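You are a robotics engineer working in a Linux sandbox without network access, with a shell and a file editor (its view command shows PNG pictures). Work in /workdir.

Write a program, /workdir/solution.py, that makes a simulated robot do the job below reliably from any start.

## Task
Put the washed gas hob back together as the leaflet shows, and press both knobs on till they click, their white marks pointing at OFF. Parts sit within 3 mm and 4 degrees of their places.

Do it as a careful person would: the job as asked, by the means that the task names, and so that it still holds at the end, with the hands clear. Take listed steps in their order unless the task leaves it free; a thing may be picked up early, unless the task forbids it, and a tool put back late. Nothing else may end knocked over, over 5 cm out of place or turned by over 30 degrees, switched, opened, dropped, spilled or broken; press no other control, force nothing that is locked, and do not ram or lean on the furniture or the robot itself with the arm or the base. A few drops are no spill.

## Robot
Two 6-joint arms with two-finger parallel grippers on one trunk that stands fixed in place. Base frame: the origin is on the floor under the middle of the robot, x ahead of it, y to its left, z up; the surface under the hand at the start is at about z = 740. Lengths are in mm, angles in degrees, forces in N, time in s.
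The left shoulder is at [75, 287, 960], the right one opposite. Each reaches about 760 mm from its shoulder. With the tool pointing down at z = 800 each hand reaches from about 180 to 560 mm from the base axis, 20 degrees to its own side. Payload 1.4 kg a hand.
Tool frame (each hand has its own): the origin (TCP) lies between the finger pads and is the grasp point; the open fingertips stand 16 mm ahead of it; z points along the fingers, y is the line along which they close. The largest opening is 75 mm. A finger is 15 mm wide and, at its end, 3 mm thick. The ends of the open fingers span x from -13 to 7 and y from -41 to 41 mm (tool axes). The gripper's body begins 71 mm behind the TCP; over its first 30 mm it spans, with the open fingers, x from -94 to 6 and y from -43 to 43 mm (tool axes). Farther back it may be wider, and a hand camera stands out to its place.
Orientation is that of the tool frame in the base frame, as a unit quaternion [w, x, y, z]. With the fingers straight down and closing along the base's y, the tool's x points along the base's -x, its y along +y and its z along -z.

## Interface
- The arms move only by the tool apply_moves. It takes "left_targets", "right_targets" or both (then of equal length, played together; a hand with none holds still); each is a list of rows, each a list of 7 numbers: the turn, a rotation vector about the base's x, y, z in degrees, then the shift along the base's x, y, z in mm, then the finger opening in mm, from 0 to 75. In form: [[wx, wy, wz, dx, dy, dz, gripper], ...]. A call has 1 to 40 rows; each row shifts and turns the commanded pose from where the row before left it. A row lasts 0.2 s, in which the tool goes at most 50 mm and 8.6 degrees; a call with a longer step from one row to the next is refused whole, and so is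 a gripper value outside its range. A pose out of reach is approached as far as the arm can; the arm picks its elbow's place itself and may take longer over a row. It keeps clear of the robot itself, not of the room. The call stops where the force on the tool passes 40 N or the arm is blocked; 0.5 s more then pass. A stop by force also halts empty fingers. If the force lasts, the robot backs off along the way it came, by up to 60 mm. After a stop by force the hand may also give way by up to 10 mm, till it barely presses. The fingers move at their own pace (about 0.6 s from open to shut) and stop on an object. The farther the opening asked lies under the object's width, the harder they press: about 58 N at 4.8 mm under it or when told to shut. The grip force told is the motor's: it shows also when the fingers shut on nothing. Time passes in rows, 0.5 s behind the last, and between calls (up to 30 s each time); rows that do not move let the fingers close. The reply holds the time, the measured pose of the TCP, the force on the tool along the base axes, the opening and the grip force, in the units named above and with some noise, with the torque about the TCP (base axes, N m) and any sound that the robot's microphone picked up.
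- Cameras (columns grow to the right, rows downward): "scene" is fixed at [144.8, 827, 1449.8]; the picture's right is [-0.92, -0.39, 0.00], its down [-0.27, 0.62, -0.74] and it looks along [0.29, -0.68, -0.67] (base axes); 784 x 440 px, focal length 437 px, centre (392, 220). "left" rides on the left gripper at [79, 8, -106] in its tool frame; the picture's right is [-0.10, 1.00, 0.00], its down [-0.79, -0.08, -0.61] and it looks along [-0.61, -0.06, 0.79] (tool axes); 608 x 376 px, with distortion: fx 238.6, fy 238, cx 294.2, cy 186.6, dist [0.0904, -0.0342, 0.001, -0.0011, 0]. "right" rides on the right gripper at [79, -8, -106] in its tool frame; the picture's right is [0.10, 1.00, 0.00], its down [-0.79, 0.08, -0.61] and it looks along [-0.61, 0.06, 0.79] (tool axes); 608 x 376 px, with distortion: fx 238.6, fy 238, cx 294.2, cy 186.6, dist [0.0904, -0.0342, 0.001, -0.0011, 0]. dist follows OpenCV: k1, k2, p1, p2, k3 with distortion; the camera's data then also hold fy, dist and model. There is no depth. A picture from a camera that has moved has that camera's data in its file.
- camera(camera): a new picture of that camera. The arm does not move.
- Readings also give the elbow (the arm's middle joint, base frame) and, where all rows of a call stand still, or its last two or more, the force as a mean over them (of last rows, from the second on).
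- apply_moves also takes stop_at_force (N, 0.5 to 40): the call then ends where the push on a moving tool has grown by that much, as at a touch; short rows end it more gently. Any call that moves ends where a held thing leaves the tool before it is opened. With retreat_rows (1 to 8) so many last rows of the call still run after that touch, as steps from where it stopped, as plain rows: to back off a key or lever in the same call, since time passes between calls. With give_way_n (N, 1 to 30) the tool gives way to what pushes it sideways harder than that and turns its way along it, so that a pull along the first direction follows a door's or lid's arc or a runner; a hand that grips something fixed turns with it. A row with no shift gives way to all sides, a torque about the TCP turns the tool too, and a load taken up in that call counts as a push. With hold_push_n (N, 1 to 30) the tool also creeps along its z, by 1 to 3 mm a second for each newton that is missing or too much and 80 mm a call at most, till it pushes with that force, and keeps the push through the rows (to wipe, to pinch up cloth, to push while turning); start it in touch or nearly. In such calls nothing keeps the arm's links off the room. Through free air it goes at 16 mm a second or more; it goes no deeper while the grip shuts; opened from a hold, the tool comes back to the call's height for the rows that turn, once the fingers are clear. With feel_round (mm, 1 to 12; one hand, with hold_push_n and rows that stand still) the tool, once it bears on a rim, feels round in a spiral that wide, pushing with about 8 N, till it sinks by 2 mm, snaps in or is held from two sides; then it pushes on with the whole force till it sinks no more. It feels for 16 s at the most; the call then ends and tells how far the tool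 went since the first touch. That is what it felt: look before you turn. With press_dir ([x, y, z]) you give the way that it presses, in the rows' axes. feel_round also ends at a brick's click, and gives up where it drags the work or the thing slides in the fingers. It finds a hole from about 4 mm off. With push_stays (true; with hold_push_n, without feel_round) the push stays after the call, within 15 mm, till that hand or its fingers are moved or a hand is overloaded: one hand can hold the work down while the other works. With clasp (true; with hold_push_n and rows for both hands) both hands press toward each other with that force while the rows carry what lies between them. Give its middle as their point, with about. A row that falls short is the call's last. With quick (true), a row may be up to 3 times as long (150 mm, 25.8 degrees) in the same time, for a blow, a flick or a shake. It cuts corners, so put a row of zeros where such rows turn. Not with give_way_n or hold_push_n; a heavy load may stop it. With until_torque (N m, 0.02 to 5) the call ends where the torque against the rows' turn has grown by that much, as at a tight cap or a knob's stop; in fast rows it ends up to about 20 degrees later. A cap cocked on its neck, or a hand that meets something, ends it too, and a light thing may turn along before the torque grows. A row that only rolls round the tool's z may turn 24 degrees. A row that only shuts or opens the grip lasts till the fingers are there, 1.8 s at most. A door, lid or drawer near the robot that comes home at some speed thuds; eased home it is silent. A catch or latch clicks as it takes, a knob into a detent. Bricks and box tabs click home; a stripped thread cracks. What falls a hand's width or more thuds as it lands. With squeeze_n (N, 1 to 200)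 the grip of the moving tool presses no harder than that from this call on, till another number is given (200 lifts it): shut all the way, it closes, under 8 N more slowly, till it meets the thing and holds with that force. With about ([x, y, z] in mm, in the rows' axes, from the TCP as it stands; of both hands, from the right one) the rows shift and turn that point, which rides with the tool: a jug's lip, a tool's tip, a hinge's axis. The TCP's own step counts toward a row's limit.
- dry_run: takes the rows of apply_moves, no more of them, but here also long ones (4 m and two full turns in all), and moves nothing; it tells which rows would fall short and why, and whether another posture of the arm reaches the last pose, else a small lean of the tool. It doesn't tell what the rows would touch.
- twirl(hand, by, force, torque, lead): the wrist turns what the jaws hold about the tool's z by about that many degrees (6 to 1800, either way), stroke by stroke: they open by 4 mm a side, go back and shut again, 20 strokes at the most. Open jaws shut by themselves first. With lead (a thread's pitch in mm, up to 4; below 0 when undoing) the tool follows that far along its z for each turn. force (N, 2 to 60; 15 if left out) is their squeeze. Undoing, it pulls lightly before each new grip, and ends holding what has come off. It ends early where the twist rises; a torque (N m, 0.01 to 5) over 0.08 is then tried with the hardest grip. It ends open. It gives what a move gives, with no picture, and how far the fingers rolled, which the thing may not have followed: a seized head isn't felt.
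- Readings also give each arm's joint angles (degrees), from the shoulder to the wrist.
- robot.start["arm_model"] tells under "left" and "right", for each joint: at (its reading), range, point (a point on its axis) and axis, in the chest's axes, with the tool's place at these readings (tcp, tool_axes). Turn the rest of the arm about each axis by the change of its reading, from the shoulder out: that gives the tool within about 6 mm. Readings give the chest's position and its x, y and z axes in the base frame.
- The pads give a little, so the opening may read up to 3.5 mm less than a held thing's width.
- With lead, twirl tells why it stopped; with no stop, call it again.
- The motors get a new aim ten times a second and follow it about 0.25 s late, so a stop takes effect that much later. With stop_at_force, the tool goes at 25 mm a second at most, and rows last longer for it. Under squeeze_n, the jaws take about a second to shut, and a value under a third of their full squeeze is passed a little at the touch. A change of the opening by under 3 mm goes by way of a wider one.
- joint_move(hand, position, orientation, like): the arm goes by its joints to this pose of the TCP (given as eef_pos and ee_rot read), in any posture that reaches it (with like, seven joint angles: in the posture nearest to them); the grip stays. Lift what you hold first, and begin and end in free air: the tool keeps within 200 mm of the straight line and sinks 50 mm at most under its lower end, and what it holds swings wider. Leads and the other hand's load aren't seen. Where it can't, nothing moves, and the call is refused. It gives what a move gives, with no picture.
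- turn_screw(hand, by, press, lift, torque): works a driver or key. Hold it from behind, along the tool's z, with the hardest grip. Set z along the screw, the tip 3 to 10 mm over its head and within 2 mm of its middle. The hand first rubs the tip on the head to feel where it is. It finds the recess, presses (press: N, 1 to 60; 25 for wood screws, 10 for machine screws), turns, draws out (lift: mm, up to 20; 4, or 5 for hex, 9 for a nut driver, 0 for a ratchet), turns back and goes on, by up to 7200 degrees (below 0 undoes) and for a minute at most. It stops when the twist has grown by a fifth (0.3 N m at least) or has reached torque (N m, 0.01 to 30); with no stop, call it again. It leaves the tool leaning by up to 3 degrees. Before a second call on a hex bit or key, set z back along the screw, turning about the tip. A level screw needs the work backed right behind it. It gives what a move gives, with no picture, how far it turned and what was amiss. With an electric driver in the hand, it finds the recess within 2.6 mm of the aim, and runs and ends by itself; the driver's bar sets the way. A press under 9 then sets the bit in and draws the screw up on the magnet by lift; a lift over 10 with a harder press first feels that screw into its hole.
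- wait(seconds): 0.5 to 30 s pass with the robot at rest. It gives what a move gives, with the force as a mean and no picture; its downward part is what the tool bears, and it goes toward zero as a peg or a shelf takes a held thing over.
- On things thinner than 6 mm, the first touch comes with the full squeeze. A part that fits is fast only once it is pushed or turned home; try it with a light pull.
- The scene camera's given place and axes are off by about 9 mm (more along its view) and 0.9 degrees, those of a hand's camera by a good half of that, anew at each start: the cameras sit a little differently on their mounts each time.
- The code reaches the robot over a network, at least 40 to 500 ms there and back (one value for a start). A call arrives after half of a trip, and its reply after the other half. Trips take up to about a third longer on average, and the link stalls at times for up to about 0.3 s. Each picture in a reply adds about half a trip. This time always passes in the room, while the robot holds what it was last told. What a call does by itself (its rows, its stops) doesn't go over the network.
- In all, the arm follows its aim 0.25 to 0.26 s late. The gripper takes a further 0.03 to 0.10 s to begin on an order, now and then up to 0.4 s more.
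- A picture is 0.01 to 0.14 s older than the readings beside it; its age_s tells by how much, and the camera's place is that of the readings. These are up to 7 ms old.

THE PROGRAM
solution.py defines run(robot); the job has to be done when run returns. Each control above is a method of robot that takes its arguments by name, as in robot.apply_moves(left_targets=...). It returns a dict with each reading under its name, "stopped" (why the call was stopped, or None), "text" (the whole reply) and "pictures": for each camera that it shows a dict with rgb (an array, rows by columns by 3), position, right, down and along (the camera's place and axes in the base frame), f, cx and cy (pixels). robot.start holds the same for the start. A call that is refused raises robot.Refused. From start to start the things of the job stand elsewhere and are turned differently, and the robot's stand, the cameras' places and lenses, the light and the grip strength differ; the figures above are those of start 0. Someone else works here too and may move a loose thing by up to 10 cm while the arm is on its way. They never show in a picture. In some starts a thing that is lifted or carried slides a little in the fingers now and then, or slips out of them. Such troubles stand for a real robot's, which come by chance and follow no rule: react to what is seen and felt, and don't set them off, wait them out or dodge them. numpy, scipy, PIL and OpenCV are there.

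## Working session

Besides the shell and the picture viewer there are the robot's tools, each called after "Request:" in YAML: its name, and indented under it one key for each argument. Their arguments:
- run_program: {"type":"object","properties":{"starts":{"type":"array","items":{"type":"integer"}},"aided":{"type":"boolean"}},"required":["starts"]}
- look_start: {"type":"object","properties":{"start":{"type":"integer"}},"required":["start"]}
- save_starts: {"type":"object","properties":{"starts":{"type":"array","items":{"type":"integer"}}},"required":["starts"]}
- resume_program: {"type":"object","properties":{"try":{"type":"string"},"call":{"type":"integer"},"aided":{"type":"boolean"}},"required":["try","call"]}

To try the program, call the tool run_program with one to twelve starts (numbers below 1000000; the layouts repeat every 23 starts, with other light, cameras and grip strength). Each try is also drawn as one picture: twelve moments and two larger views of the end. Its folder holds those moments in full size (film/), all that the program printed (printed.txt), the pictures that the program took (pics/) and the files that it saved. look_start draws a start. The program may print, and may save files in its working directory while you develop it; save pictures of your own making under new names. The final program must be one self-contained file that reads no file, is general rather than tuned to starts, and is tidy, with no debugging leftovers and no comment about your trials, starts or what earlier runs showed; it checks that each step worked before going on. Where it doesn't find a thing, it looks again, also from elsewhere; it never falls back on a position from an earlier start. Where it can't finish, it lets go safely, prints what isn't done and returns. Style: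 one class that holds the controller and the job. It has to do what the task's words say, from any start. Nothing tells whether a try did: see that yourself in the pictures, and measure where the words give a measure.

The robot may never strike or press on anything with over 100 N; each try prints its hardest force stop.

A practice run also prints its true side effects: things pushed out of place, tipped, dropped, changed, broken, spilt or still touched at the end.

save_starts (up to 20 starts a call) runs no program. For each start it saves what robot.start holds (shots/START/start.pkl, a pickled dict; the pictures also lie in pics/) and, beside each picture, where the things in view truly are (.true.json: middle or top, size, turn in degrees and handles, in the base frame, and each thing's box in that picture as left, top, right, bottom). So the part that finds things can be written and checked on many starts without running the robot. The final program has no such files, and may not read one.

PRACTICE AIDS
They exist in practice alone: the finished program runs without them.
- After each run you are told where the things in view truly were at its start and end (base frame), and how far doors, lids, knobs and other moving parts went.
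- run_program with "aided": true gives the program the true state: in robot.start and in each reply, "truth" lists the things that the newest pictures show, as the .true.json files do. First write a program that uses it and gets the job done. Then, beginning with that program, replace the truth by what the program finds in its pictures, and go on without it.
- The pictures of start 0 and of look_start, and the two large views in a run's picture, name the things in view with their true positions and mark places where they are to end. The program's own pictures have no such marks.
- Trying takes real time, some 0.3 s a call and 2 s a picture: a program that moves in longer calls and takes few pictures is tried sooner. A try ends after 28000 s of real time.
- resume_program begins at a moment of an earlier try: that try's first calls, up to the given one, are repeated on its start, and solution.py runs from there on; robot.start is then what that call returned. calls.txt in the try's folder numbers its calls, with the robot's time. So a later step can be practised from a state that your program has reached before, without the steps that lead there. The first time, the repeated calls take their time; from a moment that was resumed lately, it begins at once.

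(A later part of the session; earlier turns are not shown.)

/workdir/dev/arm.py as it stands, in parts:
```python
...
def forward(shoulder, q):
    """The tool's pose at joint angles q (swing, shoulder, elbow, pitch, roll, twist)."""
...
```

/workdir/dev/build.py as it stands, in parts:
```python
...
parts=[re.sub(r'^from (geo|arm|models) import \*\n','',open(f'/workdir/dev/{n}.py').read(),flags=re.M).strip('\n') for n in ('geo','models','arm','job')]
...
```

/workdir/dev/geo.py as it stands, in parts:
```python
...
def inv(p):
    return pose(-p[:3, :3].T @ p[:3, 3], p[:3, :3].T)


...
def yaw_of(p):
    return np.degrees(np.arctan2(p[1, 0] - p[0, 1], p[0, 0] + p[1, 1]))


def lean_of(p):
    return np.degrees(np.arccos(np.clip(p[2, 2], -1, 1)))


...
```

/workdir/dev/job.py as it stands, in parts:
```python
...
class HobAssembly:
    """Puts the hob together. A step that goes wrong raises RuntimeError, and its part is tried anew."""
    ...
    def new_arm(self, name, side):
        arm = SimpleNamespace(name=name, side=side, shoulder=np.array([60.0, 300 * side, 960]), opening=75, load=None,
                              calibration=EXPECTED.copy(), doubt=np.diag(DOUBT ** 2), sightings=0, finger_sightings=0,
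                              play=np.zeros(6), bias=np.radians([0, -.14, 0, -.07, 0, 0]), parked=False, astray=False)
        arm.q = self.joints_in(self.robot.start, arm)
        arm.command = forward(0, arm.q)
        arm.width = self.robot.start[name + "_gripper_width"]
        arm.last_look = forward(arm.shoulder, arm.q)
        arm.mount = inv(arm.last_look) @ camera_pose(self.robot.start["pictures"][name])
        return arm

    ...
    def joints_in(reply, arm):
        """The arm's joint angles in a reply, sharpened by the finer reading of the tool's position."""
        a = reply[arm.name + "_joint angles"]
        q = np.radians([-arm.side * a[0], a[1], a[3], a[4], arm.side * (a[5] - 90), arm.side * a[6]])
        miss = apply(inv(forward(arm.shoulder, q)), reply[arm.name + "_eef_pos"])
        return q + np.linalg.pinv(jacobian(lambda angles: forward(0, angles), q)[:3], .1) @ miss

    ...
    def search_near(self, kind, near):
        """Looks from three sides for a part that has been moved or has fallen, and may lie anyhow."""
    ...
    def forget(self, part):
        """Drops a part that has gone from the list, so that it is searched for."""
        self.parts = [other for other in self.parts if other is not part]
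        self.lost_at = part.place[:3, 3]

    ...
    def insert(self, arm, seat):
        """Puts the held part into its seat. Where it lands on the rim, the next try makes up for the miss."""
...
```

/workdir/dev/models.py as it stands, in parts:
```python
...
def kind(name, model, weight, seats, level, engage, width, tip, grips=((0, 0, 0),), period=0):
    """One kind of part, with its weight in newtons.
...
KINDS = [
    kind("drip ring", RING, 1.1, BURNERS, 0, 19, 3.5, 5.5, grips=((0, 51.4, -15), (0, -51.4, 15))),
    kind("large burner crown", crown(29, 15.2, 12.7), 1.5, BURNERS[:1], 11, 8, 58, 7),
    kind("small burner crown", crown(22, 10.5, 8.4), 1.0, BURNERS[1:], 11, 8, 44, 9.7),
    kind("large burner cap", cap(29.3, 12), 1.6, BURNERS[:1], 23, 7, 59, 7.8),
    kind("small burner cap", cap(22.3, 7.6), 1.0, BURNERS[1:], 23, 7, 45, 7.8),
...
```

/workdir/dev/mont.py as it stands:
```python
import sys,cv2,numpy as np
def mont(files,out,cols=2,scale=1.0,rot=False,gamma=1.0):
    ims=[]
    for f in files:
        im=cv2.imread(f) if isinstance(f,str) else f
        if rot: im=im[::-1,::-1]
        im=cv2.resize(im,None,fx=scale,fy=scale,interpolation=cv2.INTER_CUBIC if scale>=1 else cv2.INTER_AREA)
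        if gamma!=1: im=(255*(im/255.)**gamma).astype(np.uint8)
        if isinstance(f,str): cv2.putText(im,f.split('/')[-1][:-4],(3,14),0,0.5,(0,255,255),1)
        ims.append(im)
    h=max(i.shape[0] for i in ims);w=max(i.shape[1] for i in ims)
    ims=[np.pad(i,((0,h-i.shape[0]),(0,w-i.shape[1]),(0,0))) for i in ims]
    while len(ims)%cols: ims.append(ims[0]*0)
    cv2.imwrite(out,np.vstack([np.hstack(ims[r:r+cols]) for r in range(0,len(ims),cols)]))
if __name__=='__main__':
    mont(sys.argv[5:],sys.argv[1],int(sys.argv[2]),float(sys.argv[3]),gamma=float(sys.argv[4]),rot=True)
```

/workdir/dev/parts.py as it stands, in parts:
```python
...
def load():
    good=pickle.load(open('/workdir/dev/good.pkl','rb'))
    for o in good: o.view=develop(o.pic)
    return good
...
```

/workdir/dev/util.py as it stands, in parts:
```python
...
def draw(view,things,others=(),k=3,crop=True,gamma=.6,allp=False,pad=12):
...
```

```bash
cd /workdir; cd runs/056_start418/pics; python3 - <<'E'
import json,glob,numpy as np
fs=sorted(glob.glob('*.json'),key=lambda f:int(f.split('_')[0]))
for i,f in enumerate(fs):
    if 62<i<125:
        d=json.load(open(f)); print(i,f[:-5],np.round(d['position']).astype(int).tolist(),end=' | ')
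E
```

```text
63 182_left [421, 124, 945] | 64 184_left [423, 126, 925] | 65 186_left [422, 125, 925] | 66 188_left [422, 124, 911] | 67 192_left [421, 126, 940] | 68 196_right [239, -319, 873] | 69 200_right [213, -321, 1010] | 70 202_right [159, -204, 1010] | 71 205_right [171, -269, 1012] | 72 208_right [216, -185, 858] | 73 211_right [216, -184, 823] | 74 213_right [209, -186, 823] | 75 215_right [201, -185, 822] | 76 217_right [199, -185, 823] | 77 223_right [257, -284, 1011] | 78 225_right [194, -173, 1010] | 79 227_right [210, -236, 1011] | 80 232_left [215, -123, 822] | 81 235_left [212, -123, 784] | 82 237_left [213, -125, 784] | 83 239_left [213, -124, 782] | 84 241_left [216, -128, 785] | 85 244_left [201, -114, 782] | 86 251_right [266, -282, 1012] | 87 254_right [203, -169, 1009] | 88 256_right [218, -232, 1011] | 89 258_right [210, -186, 806] | 90 262_right [215, -189, 769] | 91 266_right [283, -289, 1011] | 92 268_right [228, -172, 1009] | 93 270_right [240, -236, 1011] | 94 275_left [215, -179, 810] | 95 281_right [280, -290, 1012] | 96 284_right [224, -174, 1009] | 97 286_right [237, -239, 1011] | 98 288_right [218, -196, 830] | 99 291_right [221, -192, 795] | 100 296_right [283, -287, 1010] | 101 298_right [226, -171, 1010] | 102 300_right [240, -236, 1011] | 103 305_left [217, -179, 824] | 104 308_left [216, -178, 787] | 105 314_right [282, -289, 1011] | 106 317_right [227, -173, 1009] | 107 319_right [239, -238, 1010] | 108 321_right [230, -194, 860] | 109 324_right [231, -192, 824] | 110 327_right [231, -192, 848] | 111 329_right [418, -173, 931] | 112 332_right [419, -170, 915] | 113 334_right [420, -170, 898] | 114 338_right [420, -171, 928] | 115 341_left [358, 244, 908] | 116 344_left [359, 242, 860] | 117 347_left [359, 242, 885] | 118 349_left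 [360, 68, 944] | 119 351_left [359, 64, 924] | 120 354_left [360, 64, 924] | 121 356_left [360, 64, 924] | 122 358_left [360, 65, 924] | 123 360_left [359, 65, 924] | 124 362_left [360, 65, 924] | 
```

View /workdir/runs/056_start418/film.png

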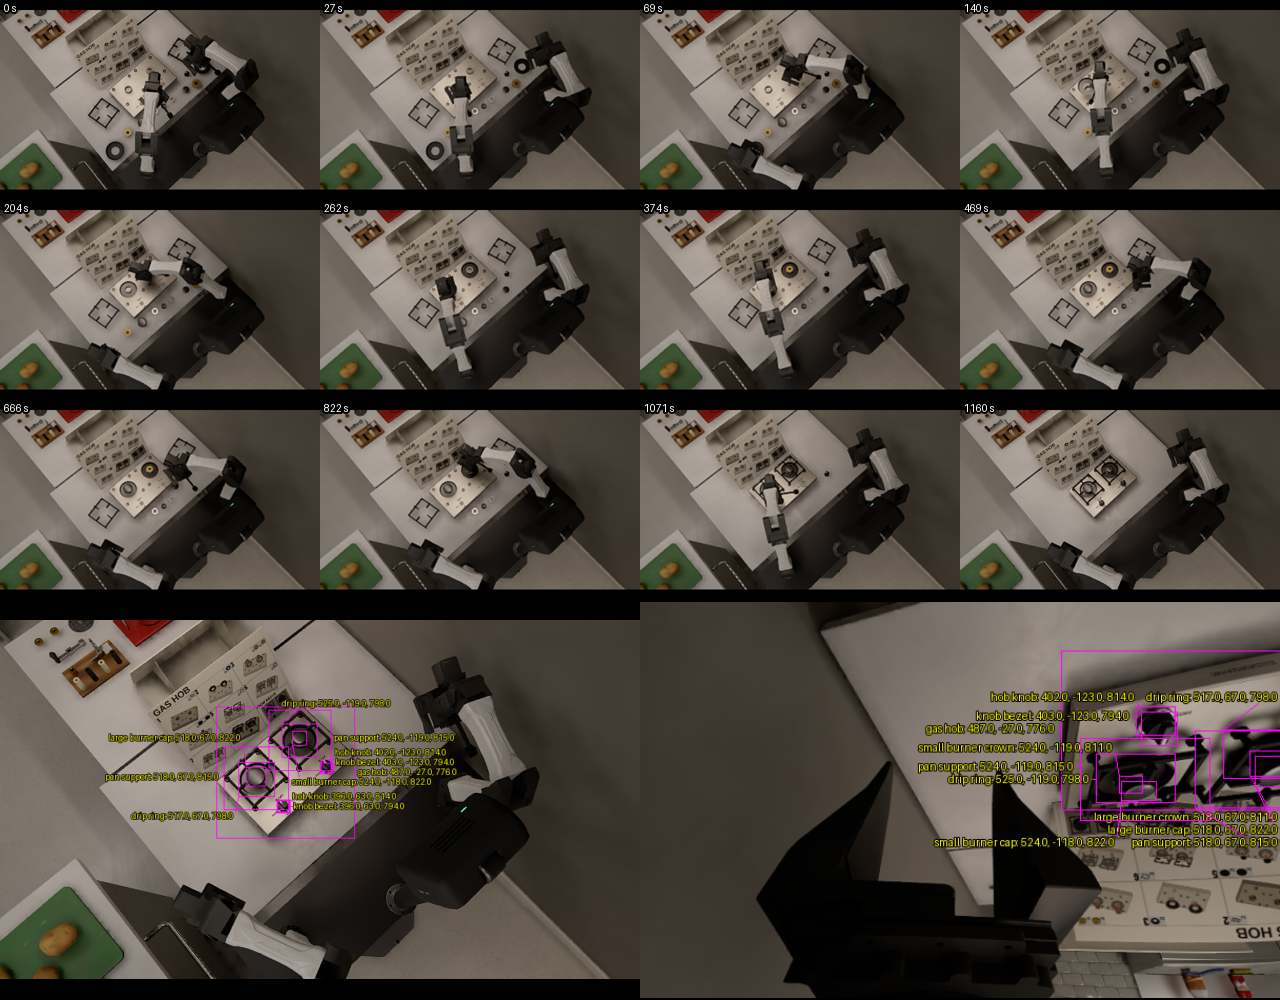

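```bash
cd /workdir/runs/056_start418/pics; python3 ../../../dev/mont.py /tmp/p.png 4 .62 .7 196_right.png 200_right.png 202_right.png 205_right.png 208_right.png 217_right.png 223_right.png 227_right.png 232_left.png 244_left.png 251_right.png 256_right.png 258_right.png 262_right.png 270_right.png 275_left.png 286_right.png 291_right.png 319_right.png 324_right.png
```

```text
(no output)
```

View /tmp/p.png

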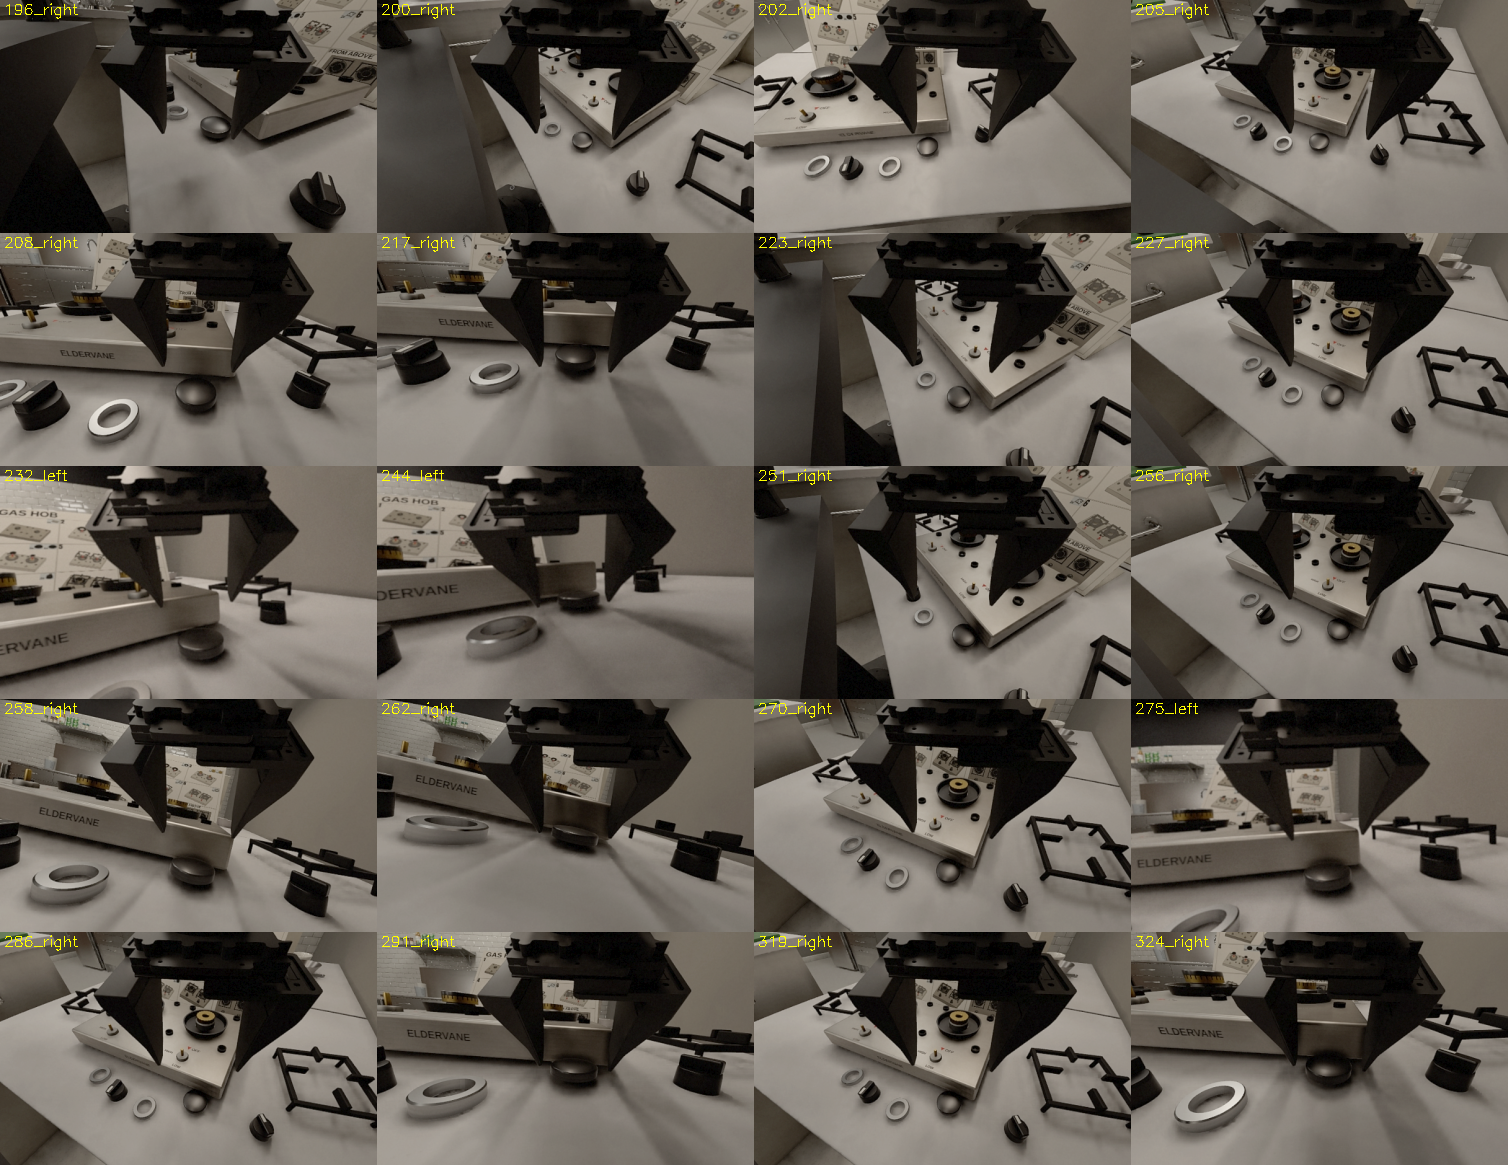

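```bash
cd /workdir; cp dev/job.py dev/job_v7.py; cp dev/models.py dev/models_v7.py; cat > solution.py <<'E'
import sys; sys.path.insert(0,'/workdir/dev')
import debug
def run(robot): debug.run(robot,stop='pan support')
E
```

```text
(no output)
```

Request:
run_program:
  starts: [418]
  aided: true

```text
start 418: the program ran to its end; ended at 425 s after 170 calls; force stops 0; side effects: none; picture: runs/057_start418/film.png
truly, at the start (base frame, mm): gas hob middle [487.0, -27.0, 776.0], turned -88.0 degrees; drip ring middle [289.0, 371.0, 748.0], turned 140.0 degrees; large burner crown middle [267.0, -293.0, 749.0], turned 83.0 degrees; large burner cap middle [309.0, 136.0, 748.0], turned -176.0 degrees; pan support middle [515.0, 276.0, 765.0], turned 103.0 degrees; knob bezel middle [312.0, 29.0, 744.0], turned -115.0 degrees; drip ring middle [328.0, -409.0, 748.0], turned -178.0 degrees; small burner crown middle [321.0, 243.0, 749.0], turned 56.0 degrees; small burner cap middle [283.0, -215.0, 748.0], turned -80.0 degrees; pan support middle [499.0, -381.0, 765.0], turned -164.0 degrees; knob bezel middle [298.0, -102.0, 744.0], turned -58.0 degrees; hob knob middle [298.0, -35.0, 755.0], turned 96.0 degrees; hob knob middle [358.0, -297.0, 755.0], turned -51.0 degrees
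truly, at the end (base frame, mm): gas hob middle [487.0, -27.0, 776.0], turned -88.0 degrees; drip ring middle [518.0, 66.0, 798.0], turned 58.0 degrees; large burner crown middle [518.0, 67.0, 811.0], turned 124.0 degrees; large burner cap middle [519.0, 67.0, 822.0], turned 176.0 degrees; pan support middle [515.0, 276.0, 765.0], turned 103.0 degrees; knob bezel middle [312.0, 29.0, 744.0], turned -115.0 degrees; drip ring middle [525.0, -119.0, 798.0], turned -135.0 degrees; small burner crown middle [524.0, -119.0, 811.0], turned 7.0 degrees; small burner cap middle [524.0, -119.0, 822.0], turned -119.0 degrees; pan support middle [499.0, -381.0, 765.0], turned -164.0 degrees; knob bezel middle [298.0, -102.0, 744.0], turned -58.0 degrees; hob knob middle [298.0, -35.0, 755.0], turned 96.0 degrees; hob knob middle [358.0, -297.0, 755.0], turned -51.0 degrees; leaflet middle [746.0, -16.0, 873.0], turned -90.0 degrees
```

```bash
cd /workdir; ls runs/056_start418/pics/*.png | head -3; grep -c camera runs/056_start418/calls.txt; ls runs/056_start418/pics/*.png | wc -l; grep camera runs/056_start418/calls.txt | sed -n 66,72p; grep INSTALL runs/057_start418/log.txt; ls runs/057_start418/v | grep state
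```

```text
runs/056_start418/pics/000_left.png
runs/056_start418/pics/000_right.png
runs/056_start418/pics/000_scene.png
166
169
165 404.4 s camera
169 412.0 s camera
171 417.6 s camera
173 421.4 s camera
175 443.6 s camera
178 448.3 s camera
180 451.5 s camera
31 84 INSTALL drip ring 0 real 87 cpu 48
53 161 INSTALL drip ring 1 real 128 cpu 52
73 208 INSTALL large burner crown 0 real 161 cpu 55
99 269 INSTALL small burner crown 0 real 200 cpu 57
131 336 INSTALL large burner cap 0 real 242 cpu 60
150 379 INSTALL small burner cap 0 real 271 cpu 62
169 424 INSTALL pan support 0 real 300 cpu 66
state131.pkl
state150.pkl
state169.pkl
state31.pkl
state53.pkl
state73.pkl
state99.pkl
```

```bash
cd /workdir; cat > solution.py <<'E'
import sys; sys.path.insert(0,'/workdir/dev')
import debug
from job import *
def patch(d):
    for a in d.arms:
        a.q=d.joints_in(d.robot.start,a); a.command=forward(0,a.q); a.astray=True; a.posture=d.robot.start[a.name+'_joint angles']
        a.width=a.opening=min(d.robot.start[a.name+'_gripper_width'],75); a.parked=a.name=='left'
def run(robot): debug.run(robot,stop='pan support',resume=('057_start418',150),patch=patch)
E
cp solution.py /tmp/stub418.py
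```

```text
(no output)
```

Request:
resume_program:
  try: "056_start418"
  call: 164
  aided: true

```text
start 418: the program ran to its end; ended at 476 s after 30 calls; force stops 0; side effects: none; picture: runs/058_start418/film.png
truly, at the start (base frame, mm): gas hob middle [487.0, -27.0, 776.0], turned -88.0 degrees; drip ring middle [289.0, 371.0, 748.0], turned 140.0 degrees; large burner crown middle [267.0, -293.0, 749.0], turned 83.0 degrees; large burner cap middle [309.0, 136.0, 748.0], turned -176.0 degrees; pan support middle [515.0, 276.0, 765.0], turned 103.0 degrees; knob bezel middle [312.0, 29.0, 744.0], turned -115.0 degrees; drip ring middle [328.0, -409.0, 748.0], turned -178.0 degrees; small burner crown middle [321.0, 243.0, 749.0], turned 56.0 degrees; small burner cap middle [283.0, -215.0, 748.0], turned -80.0 degrees; pan support middle [499.0, -381.0, 765.0], turned -164.0 degrees; knob bezel middle [298.0, -102.0, 744.0], turned -58.0 degrees; hob knob middle [298.0, -35.0, 755.0], turned 96.0 degrees; hob knob middle [358.0, -297.0, 755.0], turned -51.0 degrees
truly, at the end (base frame, mm): gas hob middle [487.0, -27.0, 776.0], turned -88.0 degrees; drip ring middle [517.0, 67.0, 798.0], turned 59.0 degrees; large burner crown middle [518.0, 67.0, 811.0], turned 135.0 degrees; large burner cap middle [518.0, 67.0, 822.0], turned 175.0 degrees; pan support middle [515.0, 276.0, 765.0], turned 103.0 degrees; knob bezel middle [312.0, 29.0, 744.0], turned -115.0 degrees; drip ring middle [525.0, -119.0, 798.0], turned -134.0 degrees; small burner crown middle [524.0, -118.0, 811.0], turned 7.0 degrees; small burner cap middle [525.0, -118.0, 822.0], turned -57.0 degrees; pan support middle [499.0, -381.0, 765.0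], turned -164.0 degrees; knob bezel middle [298.0, -102.0, 744.0], turned -58.0 degrees; hob knob middle [298.0, -35.0, 755.0], turned 96.0 degrees; hob knob middle [358.0, -297.0, 755.0], turned -51.0 degrees; leaflet middle [746.0, -16.0, 873.0], turned -90.0 degrees
```

```bash
cd /workdir; cut -c1-170 runs/058_start418/log.txt | head -60; python3 - <<'E'
import sys,pickle; sys.path.insert(0,'/workdir/dev')
from job import *
d=pickle.load(open('runs/058_start418/v/004.pkl','rb')); print(d['hob'][:3,3],yaw_of(d['hob'])); print([(t['name'],t['centre'],t['yaw']) for t in d['truth'] if 'small burner cap' in t['name'] or t['name']=='gas hob'])
E
```

```text
150 0 INSTALL small burner cap 0 real 0 cpu 0
150 0 PLAN small burner cap right lean 0 tilt 20 az 60 cost 1.6 to [ 527.7 -127.8  814. ] [np.int64(5)]
152 407   cross right [ 283.4 -223.8  800.2] err [0.4 0.4 0.7]
153 407 look 1 right hob 0.89 157 innov [-0.2 -0.1 0.3 | 0.0 0.0 0.0]
153 407   examine small burner cap q 0.00 share 0.00 n 0 [0.0 0.0 0.0 | 0.0 0.0 0.0]
153 407 TROUBLE the small burner cap is not where it was
153 407 RECOVER left None 72.5
153 407 RECOVER right None 66.6
154 409   fingers 75 74.5 moved [-0.  -0.1  0. ]
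155 412   drive [-0.2  0.8 40. ] err [-1.8 -1.1 -1. ] bias [-0.1 -0.2  0.  -0.1  0.2  0. ]
155 412 SEARCH small burner cap [ 285.6 -220.   740. ]
156 415   cross right [ 262.2 -249.1  915.3] err [-1.1 -0.8 -2.7]
157 415 look 2 right hob 0.87 212 innov [-0.3 0.7 -0.3 | -0.1 -0.1 -0.2]
158 420   cross right [ 248.7 -214.3  915.3] err [-1.3 -1.4 -0. ]
159 420 look 3 right hob 0.92 337 innov [0.1 -0.3 0.3 | 0.1 0.1 0.1]
160 424   cross right [ 250.8 -233.5  915.3] err [1.  0.2 0.8]
161 424 look 4 right hob 0.84 273 innov [0.0 -0.2 -0.2 | -0.0 -0.0 0.0]
161 424 NEAR small burner cap views 2 4 near [ 285.6 -220.   740. ] truth ([334.0, -173.0, 748.0], 0) cpu 17 found
161 424    CAND q 0.96 [ 336.6 -178.4  747.9] lean 0 flat
161 424    CAND q 0.57 [ 327.8 -182.3  758.5] lean 41 
161 424    CAND q 0.51 [ 333.  -180.   750.9] lean 40 
161 424    CAND q 0.46 [ 328.9 -182.7  755.8] lean 19 
161 424    CAND q 0.19 [ 331.2 -180.   754.5] lean 111 
161 424    CAND q 0.14 [ 326.3 -183.6  759.2] lean 20 
161 424    CAND q 0.13 [ 338.1 -177.7  750.9] lean 72 
161 424 PLAN small burner cap right lean 0 tilt 27 az -0 cost 3.2 to [ 527.7 -127.8  814. ] [np.int64(11)]
162 445   cross right [ 331.2 -178.4  800.6] err [ 1.7 -1.1  1.7]
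163 445 look 5 right hob 0.88 320 innov [0.1 -0.1 0.1 | -0.1 0.1 -0.0]
163 445   examine small burner cap q 0.61 share 0.61 n 38 [0.7 0.5 -0.4 | -0.1 0.0 -0.0]
164 447   drive [ -0.5   0.3 -19.9] err [-0.7  1.9  1. ] bias [ 0.   0.   0.  -0.1  0.1  0. ]
165 449   drive [  0.1  -0.4 -18.1] err [0.8 0.1 0.5] bias [ 0.   0.1 -0.1  0.1  0.1  0. ]
166 449 look 6 right hob 0.81 132 innov [0.0 0.1 0.0 | 0.0 -0.0 -0.0]
166 449   examine small burner cap q 0.44 share 0.44 n 27 [2.2 -0.1 0.4 | -0.0 -0.0 -0.0]
166 449   examine small burner cap q 0.39 share 0.39 n 24 [-0.5 -0.3 -0.4 | -0.0 0.0 -0.0]
167 452   fingers 0 43.0 moved [-0.5  0.1 -0.3]
168 454   drive [ 0.2 -0.4 25.1] err [-1.5 -0.3 -1.5] bias [ 0.   0.1 -0.2  0.2  0.1  0. ]
169 454 look 7 right hob 0.88 208 innov [0.1 -0.3 0.1 | 0.0 0.0 -0.0]
169 454   load q 0.00 0.66 SLID [-0.4 0.1 -2.3 | 0.1 -0.6 0.0] 
169 454 PUT small burner cap True
170 461   cross right [ 521.3 -130.4  873. ] err [0.3 2.  2.1]
171 461 look 8 right hob 0.85 283 innov [0.0 -0.0 -0.6 | -0.0 -0.1 -0.0]
171 461   load q 0.42 0.45  [0.0 0.0 0.0 | 0.1 -0.1 -0.0] off [0.8 1.9 34.7 | 0.2 -0.3 0.1]
172 464   drive [  0.7   1.3 -19.8] err [ 2.  -2.1  2.3] bias [ 0.  -0.   0.4 -0.3  0.1  0. ]
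173 464 look 9 right hob 0.83 239 innov [-0.2 0.3 -0.0 | -0.0 -0.0 -0.0]
173 464   load q 0.59 0.64  [0.0 -0.1 0.0 | -0.2 -0.1 -0.0] off [3.5 0.1 17.5 | -0.1 -0.8 -0.2]
174 468   press [ -2.5  -1.6 -23.1] err [2.5 1.4 4.3] bias [ 0.  -0.   0.4 -0.3  0.1  0. ] F [-1.9 -0.9  3.3]
175 468 look 10 right hob 0.82 228 innov [0.1 -0.3 0.3 | 0.0 0.0 0.0]
175 468   load q 0.41 0.44  [0.2 0.1 0.2 | 0.1 -0.3 -0.0] off [3.2 -0.1 -1.6 | 0.1 -0.2 -0.2]
177 473   fingers 59 58.9 moved [ 0.  -0.  -0.1]
178 475   drive [-0.1  0.1 31.8] err [-2.2 -0.7 -4.8] bias [ 0.  -0.1  0.1 -0.2  0.1  0. ]
179 475 look 11 right hob 0.86 303 innov [0.5 0.1 0.1 | 0.0 0.0 -0.0]
179 475   examine small burner cap q 0.39 share 0.39 n 16 [0.2 -0.1 0.1 | -0.1 -0.0 -0.0]
179 475   examine small burner cap q 0.64 share 0.64 n 23 [1.3 0.0 0.8 | -0.0 0.2 0.0]
179 475 SEATED small burner cap True [0.2 -0.1 0.1 | -0.1 -0.0 -0.0]
179 475 INSTALL pan support 0 real 59 cpu 21
179 475 VERDICT [('pan support', np.float64(208.9), -50.0, 11.0, 0), ('knob bezel', np.float64(92.3), -50.0, 0, 0), ('pan support', np.float64(263.7), -50.0, 14.0, 0), ('
179 475 END real 60s cpu 21
179 475 left [0.04, 0.34, -0.1, -1.86, -1.87, -0.18, 0.0, 0.26, 0.18, 0.16, -0.23, 0.0, -0.17, 0.02, 0.01, 0.02, -0.12, -0.01] [ 3.7  2.7 -0.8] [-0.1 -0.8 -0.5] [ 2.5  3.
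179 475 right [-0.08, -0.45, -0.24, -2.05, 1.06, 0.0, 0.0, 0.3, 0.19, 0.1, -0.26, 0.0, -0.16, 0.02, 0.01, -0.01, -0.0, 0.04] [-8.9 -3.7 -1. ] [ 0.1 -0.2 -1. ] [ 3.6  2.2 
[490.07244593 -35.443434   791.        ] -88.99006920902646
[('gas hob', [487.0, -27.0, 776.0], -88.0), ('small burner cap', [334.0, -173.0, 748.0], -78.0)]
```

```bash
cd /workdir; cat > /tmp/replay.py <<'E'
import sys,json,pickle,os; sys.path.insert(0,'/workdir/dev')
from job import *
from util import draw
np.set_printoptions(precision=1,suppress=True,linewidth=200)
cv2.setNumThreads(1)
class R:
    def camera(s,camera):
        f=f'/workdir/runs/056_start418/pics/{s.n}_{camera}'; d=json.load(open(f+'.json')); d['rgb']=cv2.imread(f+'.png')[...,::-1].copy(); return {'pictures':{camera:d}}
j=HobAssembly.__new__(HobAssembly); j.robot=R(); st=pickle.load(open('/workdir/runs/057_start418/v/state150.pkl','rb'))
j.arms=[SimpleNamespace(**a) for a in st['arms']]; j.parts=[SimpleNamespace(**{**p,'kind':KINDS[p['kind']]}) for p in st['parts']]
j.hob,j.front,j.spots,j.wall,j.hob_moved,j.clicked=st['hob'],st['front'],st['spots'],st['wall'],False,False
k=KINDS[4]; j.forget([p for p in j.parts if p.kind is k][0])
def look(n,w):
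    a=j.arms[0 if os.path.exists(f'/workdir/runs/056_start418/pics/{n}_left.png') else 1]; a.width=w; j.robot.n=n; return j.look(a)
def near(ns):
    it=iter([look(n,74.5) for n in ns]); j.view_of=lambda *a:next(it); j.search_near(k,j.lost_at); p=j.parts[-1]; print('near',ns,p.kind.name,p.place[:3,3],'lean %.0f q %.2f'%(lean_of(p.place),p.quality),p.flat); return p
ims=[]
def track(p,n,span):
    v=look(n,66.6); ex=j.examine; Q=[]
    def e(*a,**kw): f=ex(*a,**kw); Q.append('%.2f/%d'%(f.quality,f.count)); return f
    j.examine=e
    try: j.track(v,p,span); print('  track',n,p.place[:3,3],'lean %.0f'%lean_of(p.place),Q)
    except RuntimeError as x: print('  track',n,x,Q); j.parts.append(p)
    j.examine=ex
    im=draw(v,[(k.model,inv(v.camera)@p.place)],others=[],k=4,crop=True); ims.append(cv2.resize(im,(300,int(300*im.shape[0]/im.shape[1]))))
for ns,ts in (((200,202,205),(208,211,213,215,217)),((223,225,227),(232,235,237,239,241)),((251,254,256),(258,262)),((266,268,270),(275,)),((281,284,286),(288,291)),((296,298,300),(305,308)),((314,317,319),(321,324))):
    p=near(ns)
    for i,n in enumerate(ts): track(p,n,10 if i else 25)
    j.forget(p)
h=max(i.shape[0] for i in ims); ims=[np.pad(i,((0,h-i.shape[0]),(0,0),(0,0))) for i in ims]
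while len(ims)%5: ims.append(0*ims[0])
cv2.imwrite('/tmp/p.png',np.vstack([np.hstack(ims[r:r+5]) for r in range(0,len(ims),5)]))
E
time python3 /tmp/replay.py
```

```text
near (200, 202, 205) small burner cap [ 336.6 -178.4  740.3] lean 0 q 0.97 True
  track 208 [ 337.4 -178.1  740. ] lean 0 ['0.65/40']
  track 211 [ 329.9 -179.3  739.8] lean 0 ['0.27/17', '0.40/25']
  track 213 [ 321.7 -178.2  740. ] lean 0 ['0.32/20', '0.38/23']
  track 215 [ 319.6 -177.9  740. ] lean 0 ['0.32/20', '0.39/24']
  track 217 the small burner cap is not where it was ['0.32/20', '0.33/21']
near (223, 225, 227) small burner cap [ 337.3 -178.9  740.6] lean 0 q 0.94 True
  track 232 [ 339.7 -179.6  740.4] lean 0 ['0.47/29', '0.39/24']
  track 235 [ 340.1 -181.7  739.8] lean 0 ['0.44/31', '0.31/21']
  track 237 [ 340.5 -181.6  739.8] lean 0 ['0.44/31', '0.38/25']
  track 239 [ 340.1 -181.7  739.8] lean 0 ['0.40/28', '0.00/17']
  track 241 [ 329.1 -172.5  739.7] lean 0 ['0.43/30', '0.44/29']
near (251, 254, 256) small burner cap [ 351.  -188.2  742.1] lean 11 q 0.79 False
  track 258 [ 354.5 -187.6  741.8] lean 11 ['0.44/28', '0.51/30']
  track 262 the small burner cap is not where it was ['0.27/17']
near (266, 268, 270) small burner cap [ 350.7 -187.6  741.4] lean 0 q 0.78 True
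  track 275 the small burner cap is not where it was ['0.27/17']
near (281, 284, 286) small burner cap [ 351.  -188.   741.7] lean 0 q 0.76 True
  track 288 [ 353.6 -186.   741.8] lean 0 ['0.43/26', '0.47/27']
  track 291 the small burner cap is not where it was ['0.26/15']
near (296, 298, 300) small burner cap [ 350.8 -188.2  742.2] lean 0 q 0.73 True
  track 305 [ 352.8 -186.5  742.7] lean 0 ['0.44/25', '0.38/21']
  track 308 the small burner cap is not where it was ['0.25/16']
near (314, 317, 319) small burner cap [ 350.7 -188.1  742. ] lean 0 q 0.78 True
  track 321 [ 352.6 -186.2  742.3] lean 0 ['0.52/29', '0.52/29']
  track 324 [ 353.1 -186.2  742.2] lean 0 ['0.39/22', '0.35/22']
real	1m16.090s
user	1m14.696s
sys	0m1.460s
```

View /tmp/p.png

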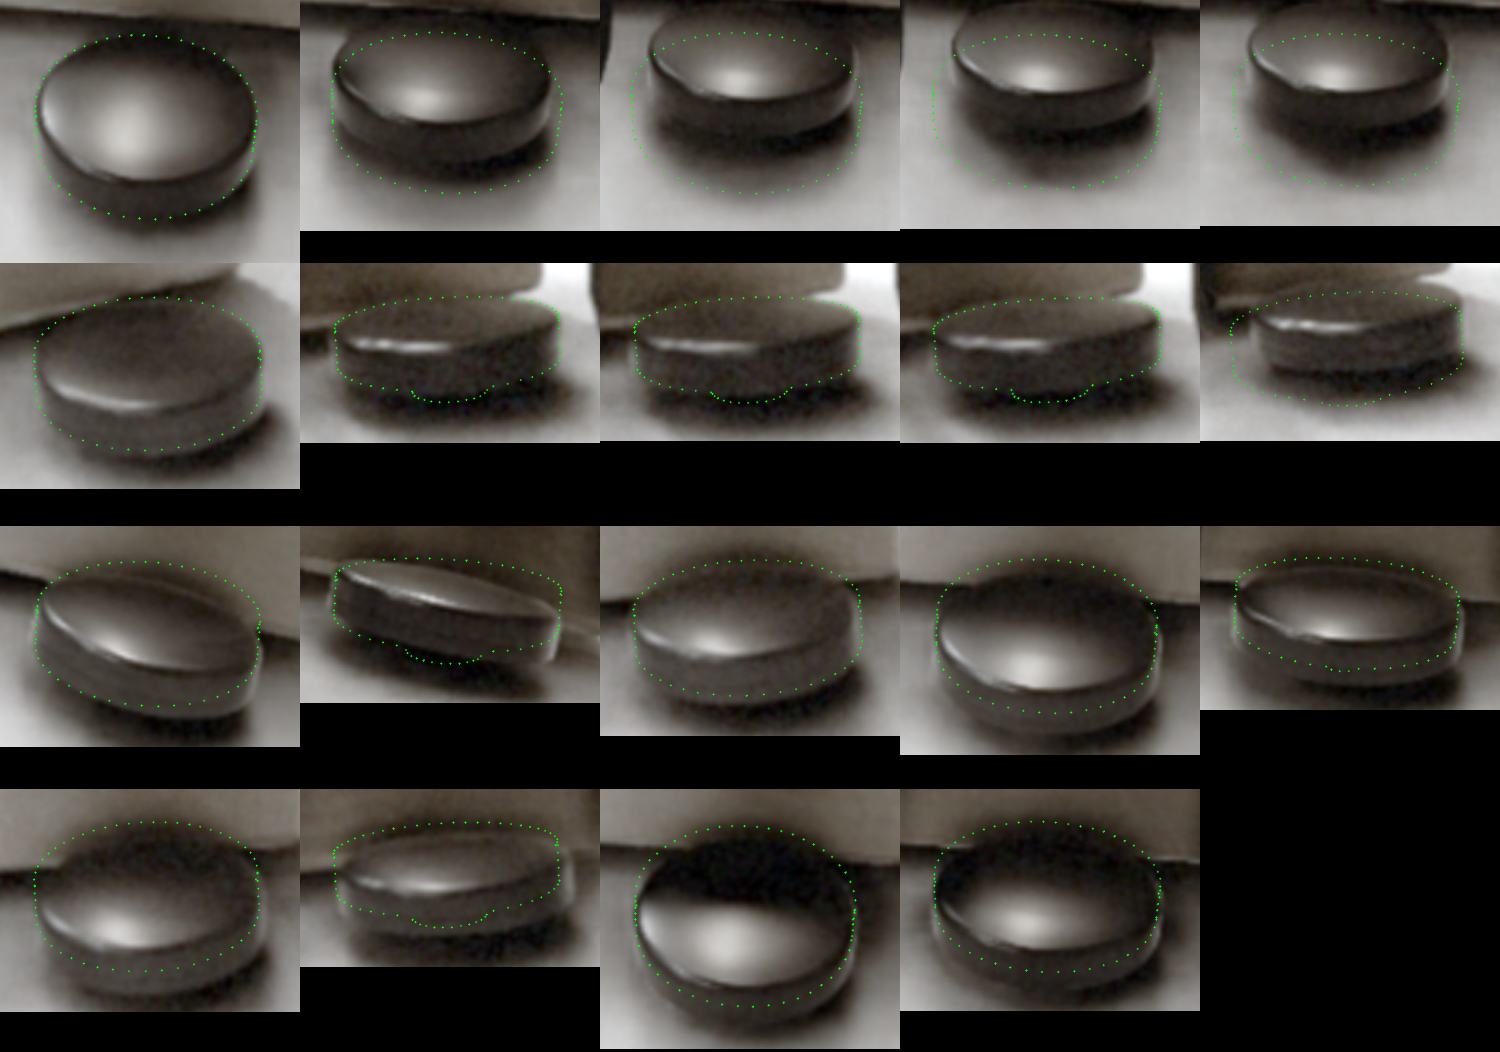

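```bash
cd /workdir && cp dev/solution_v7.py solution.py && wc solution.py && python3 -c "import ast;ast.parse(open('solution.py').read())" && ls
```

```text
 1743 12148 95425 solution.py
dev
pics
runs
shots
solution.py
start0
```

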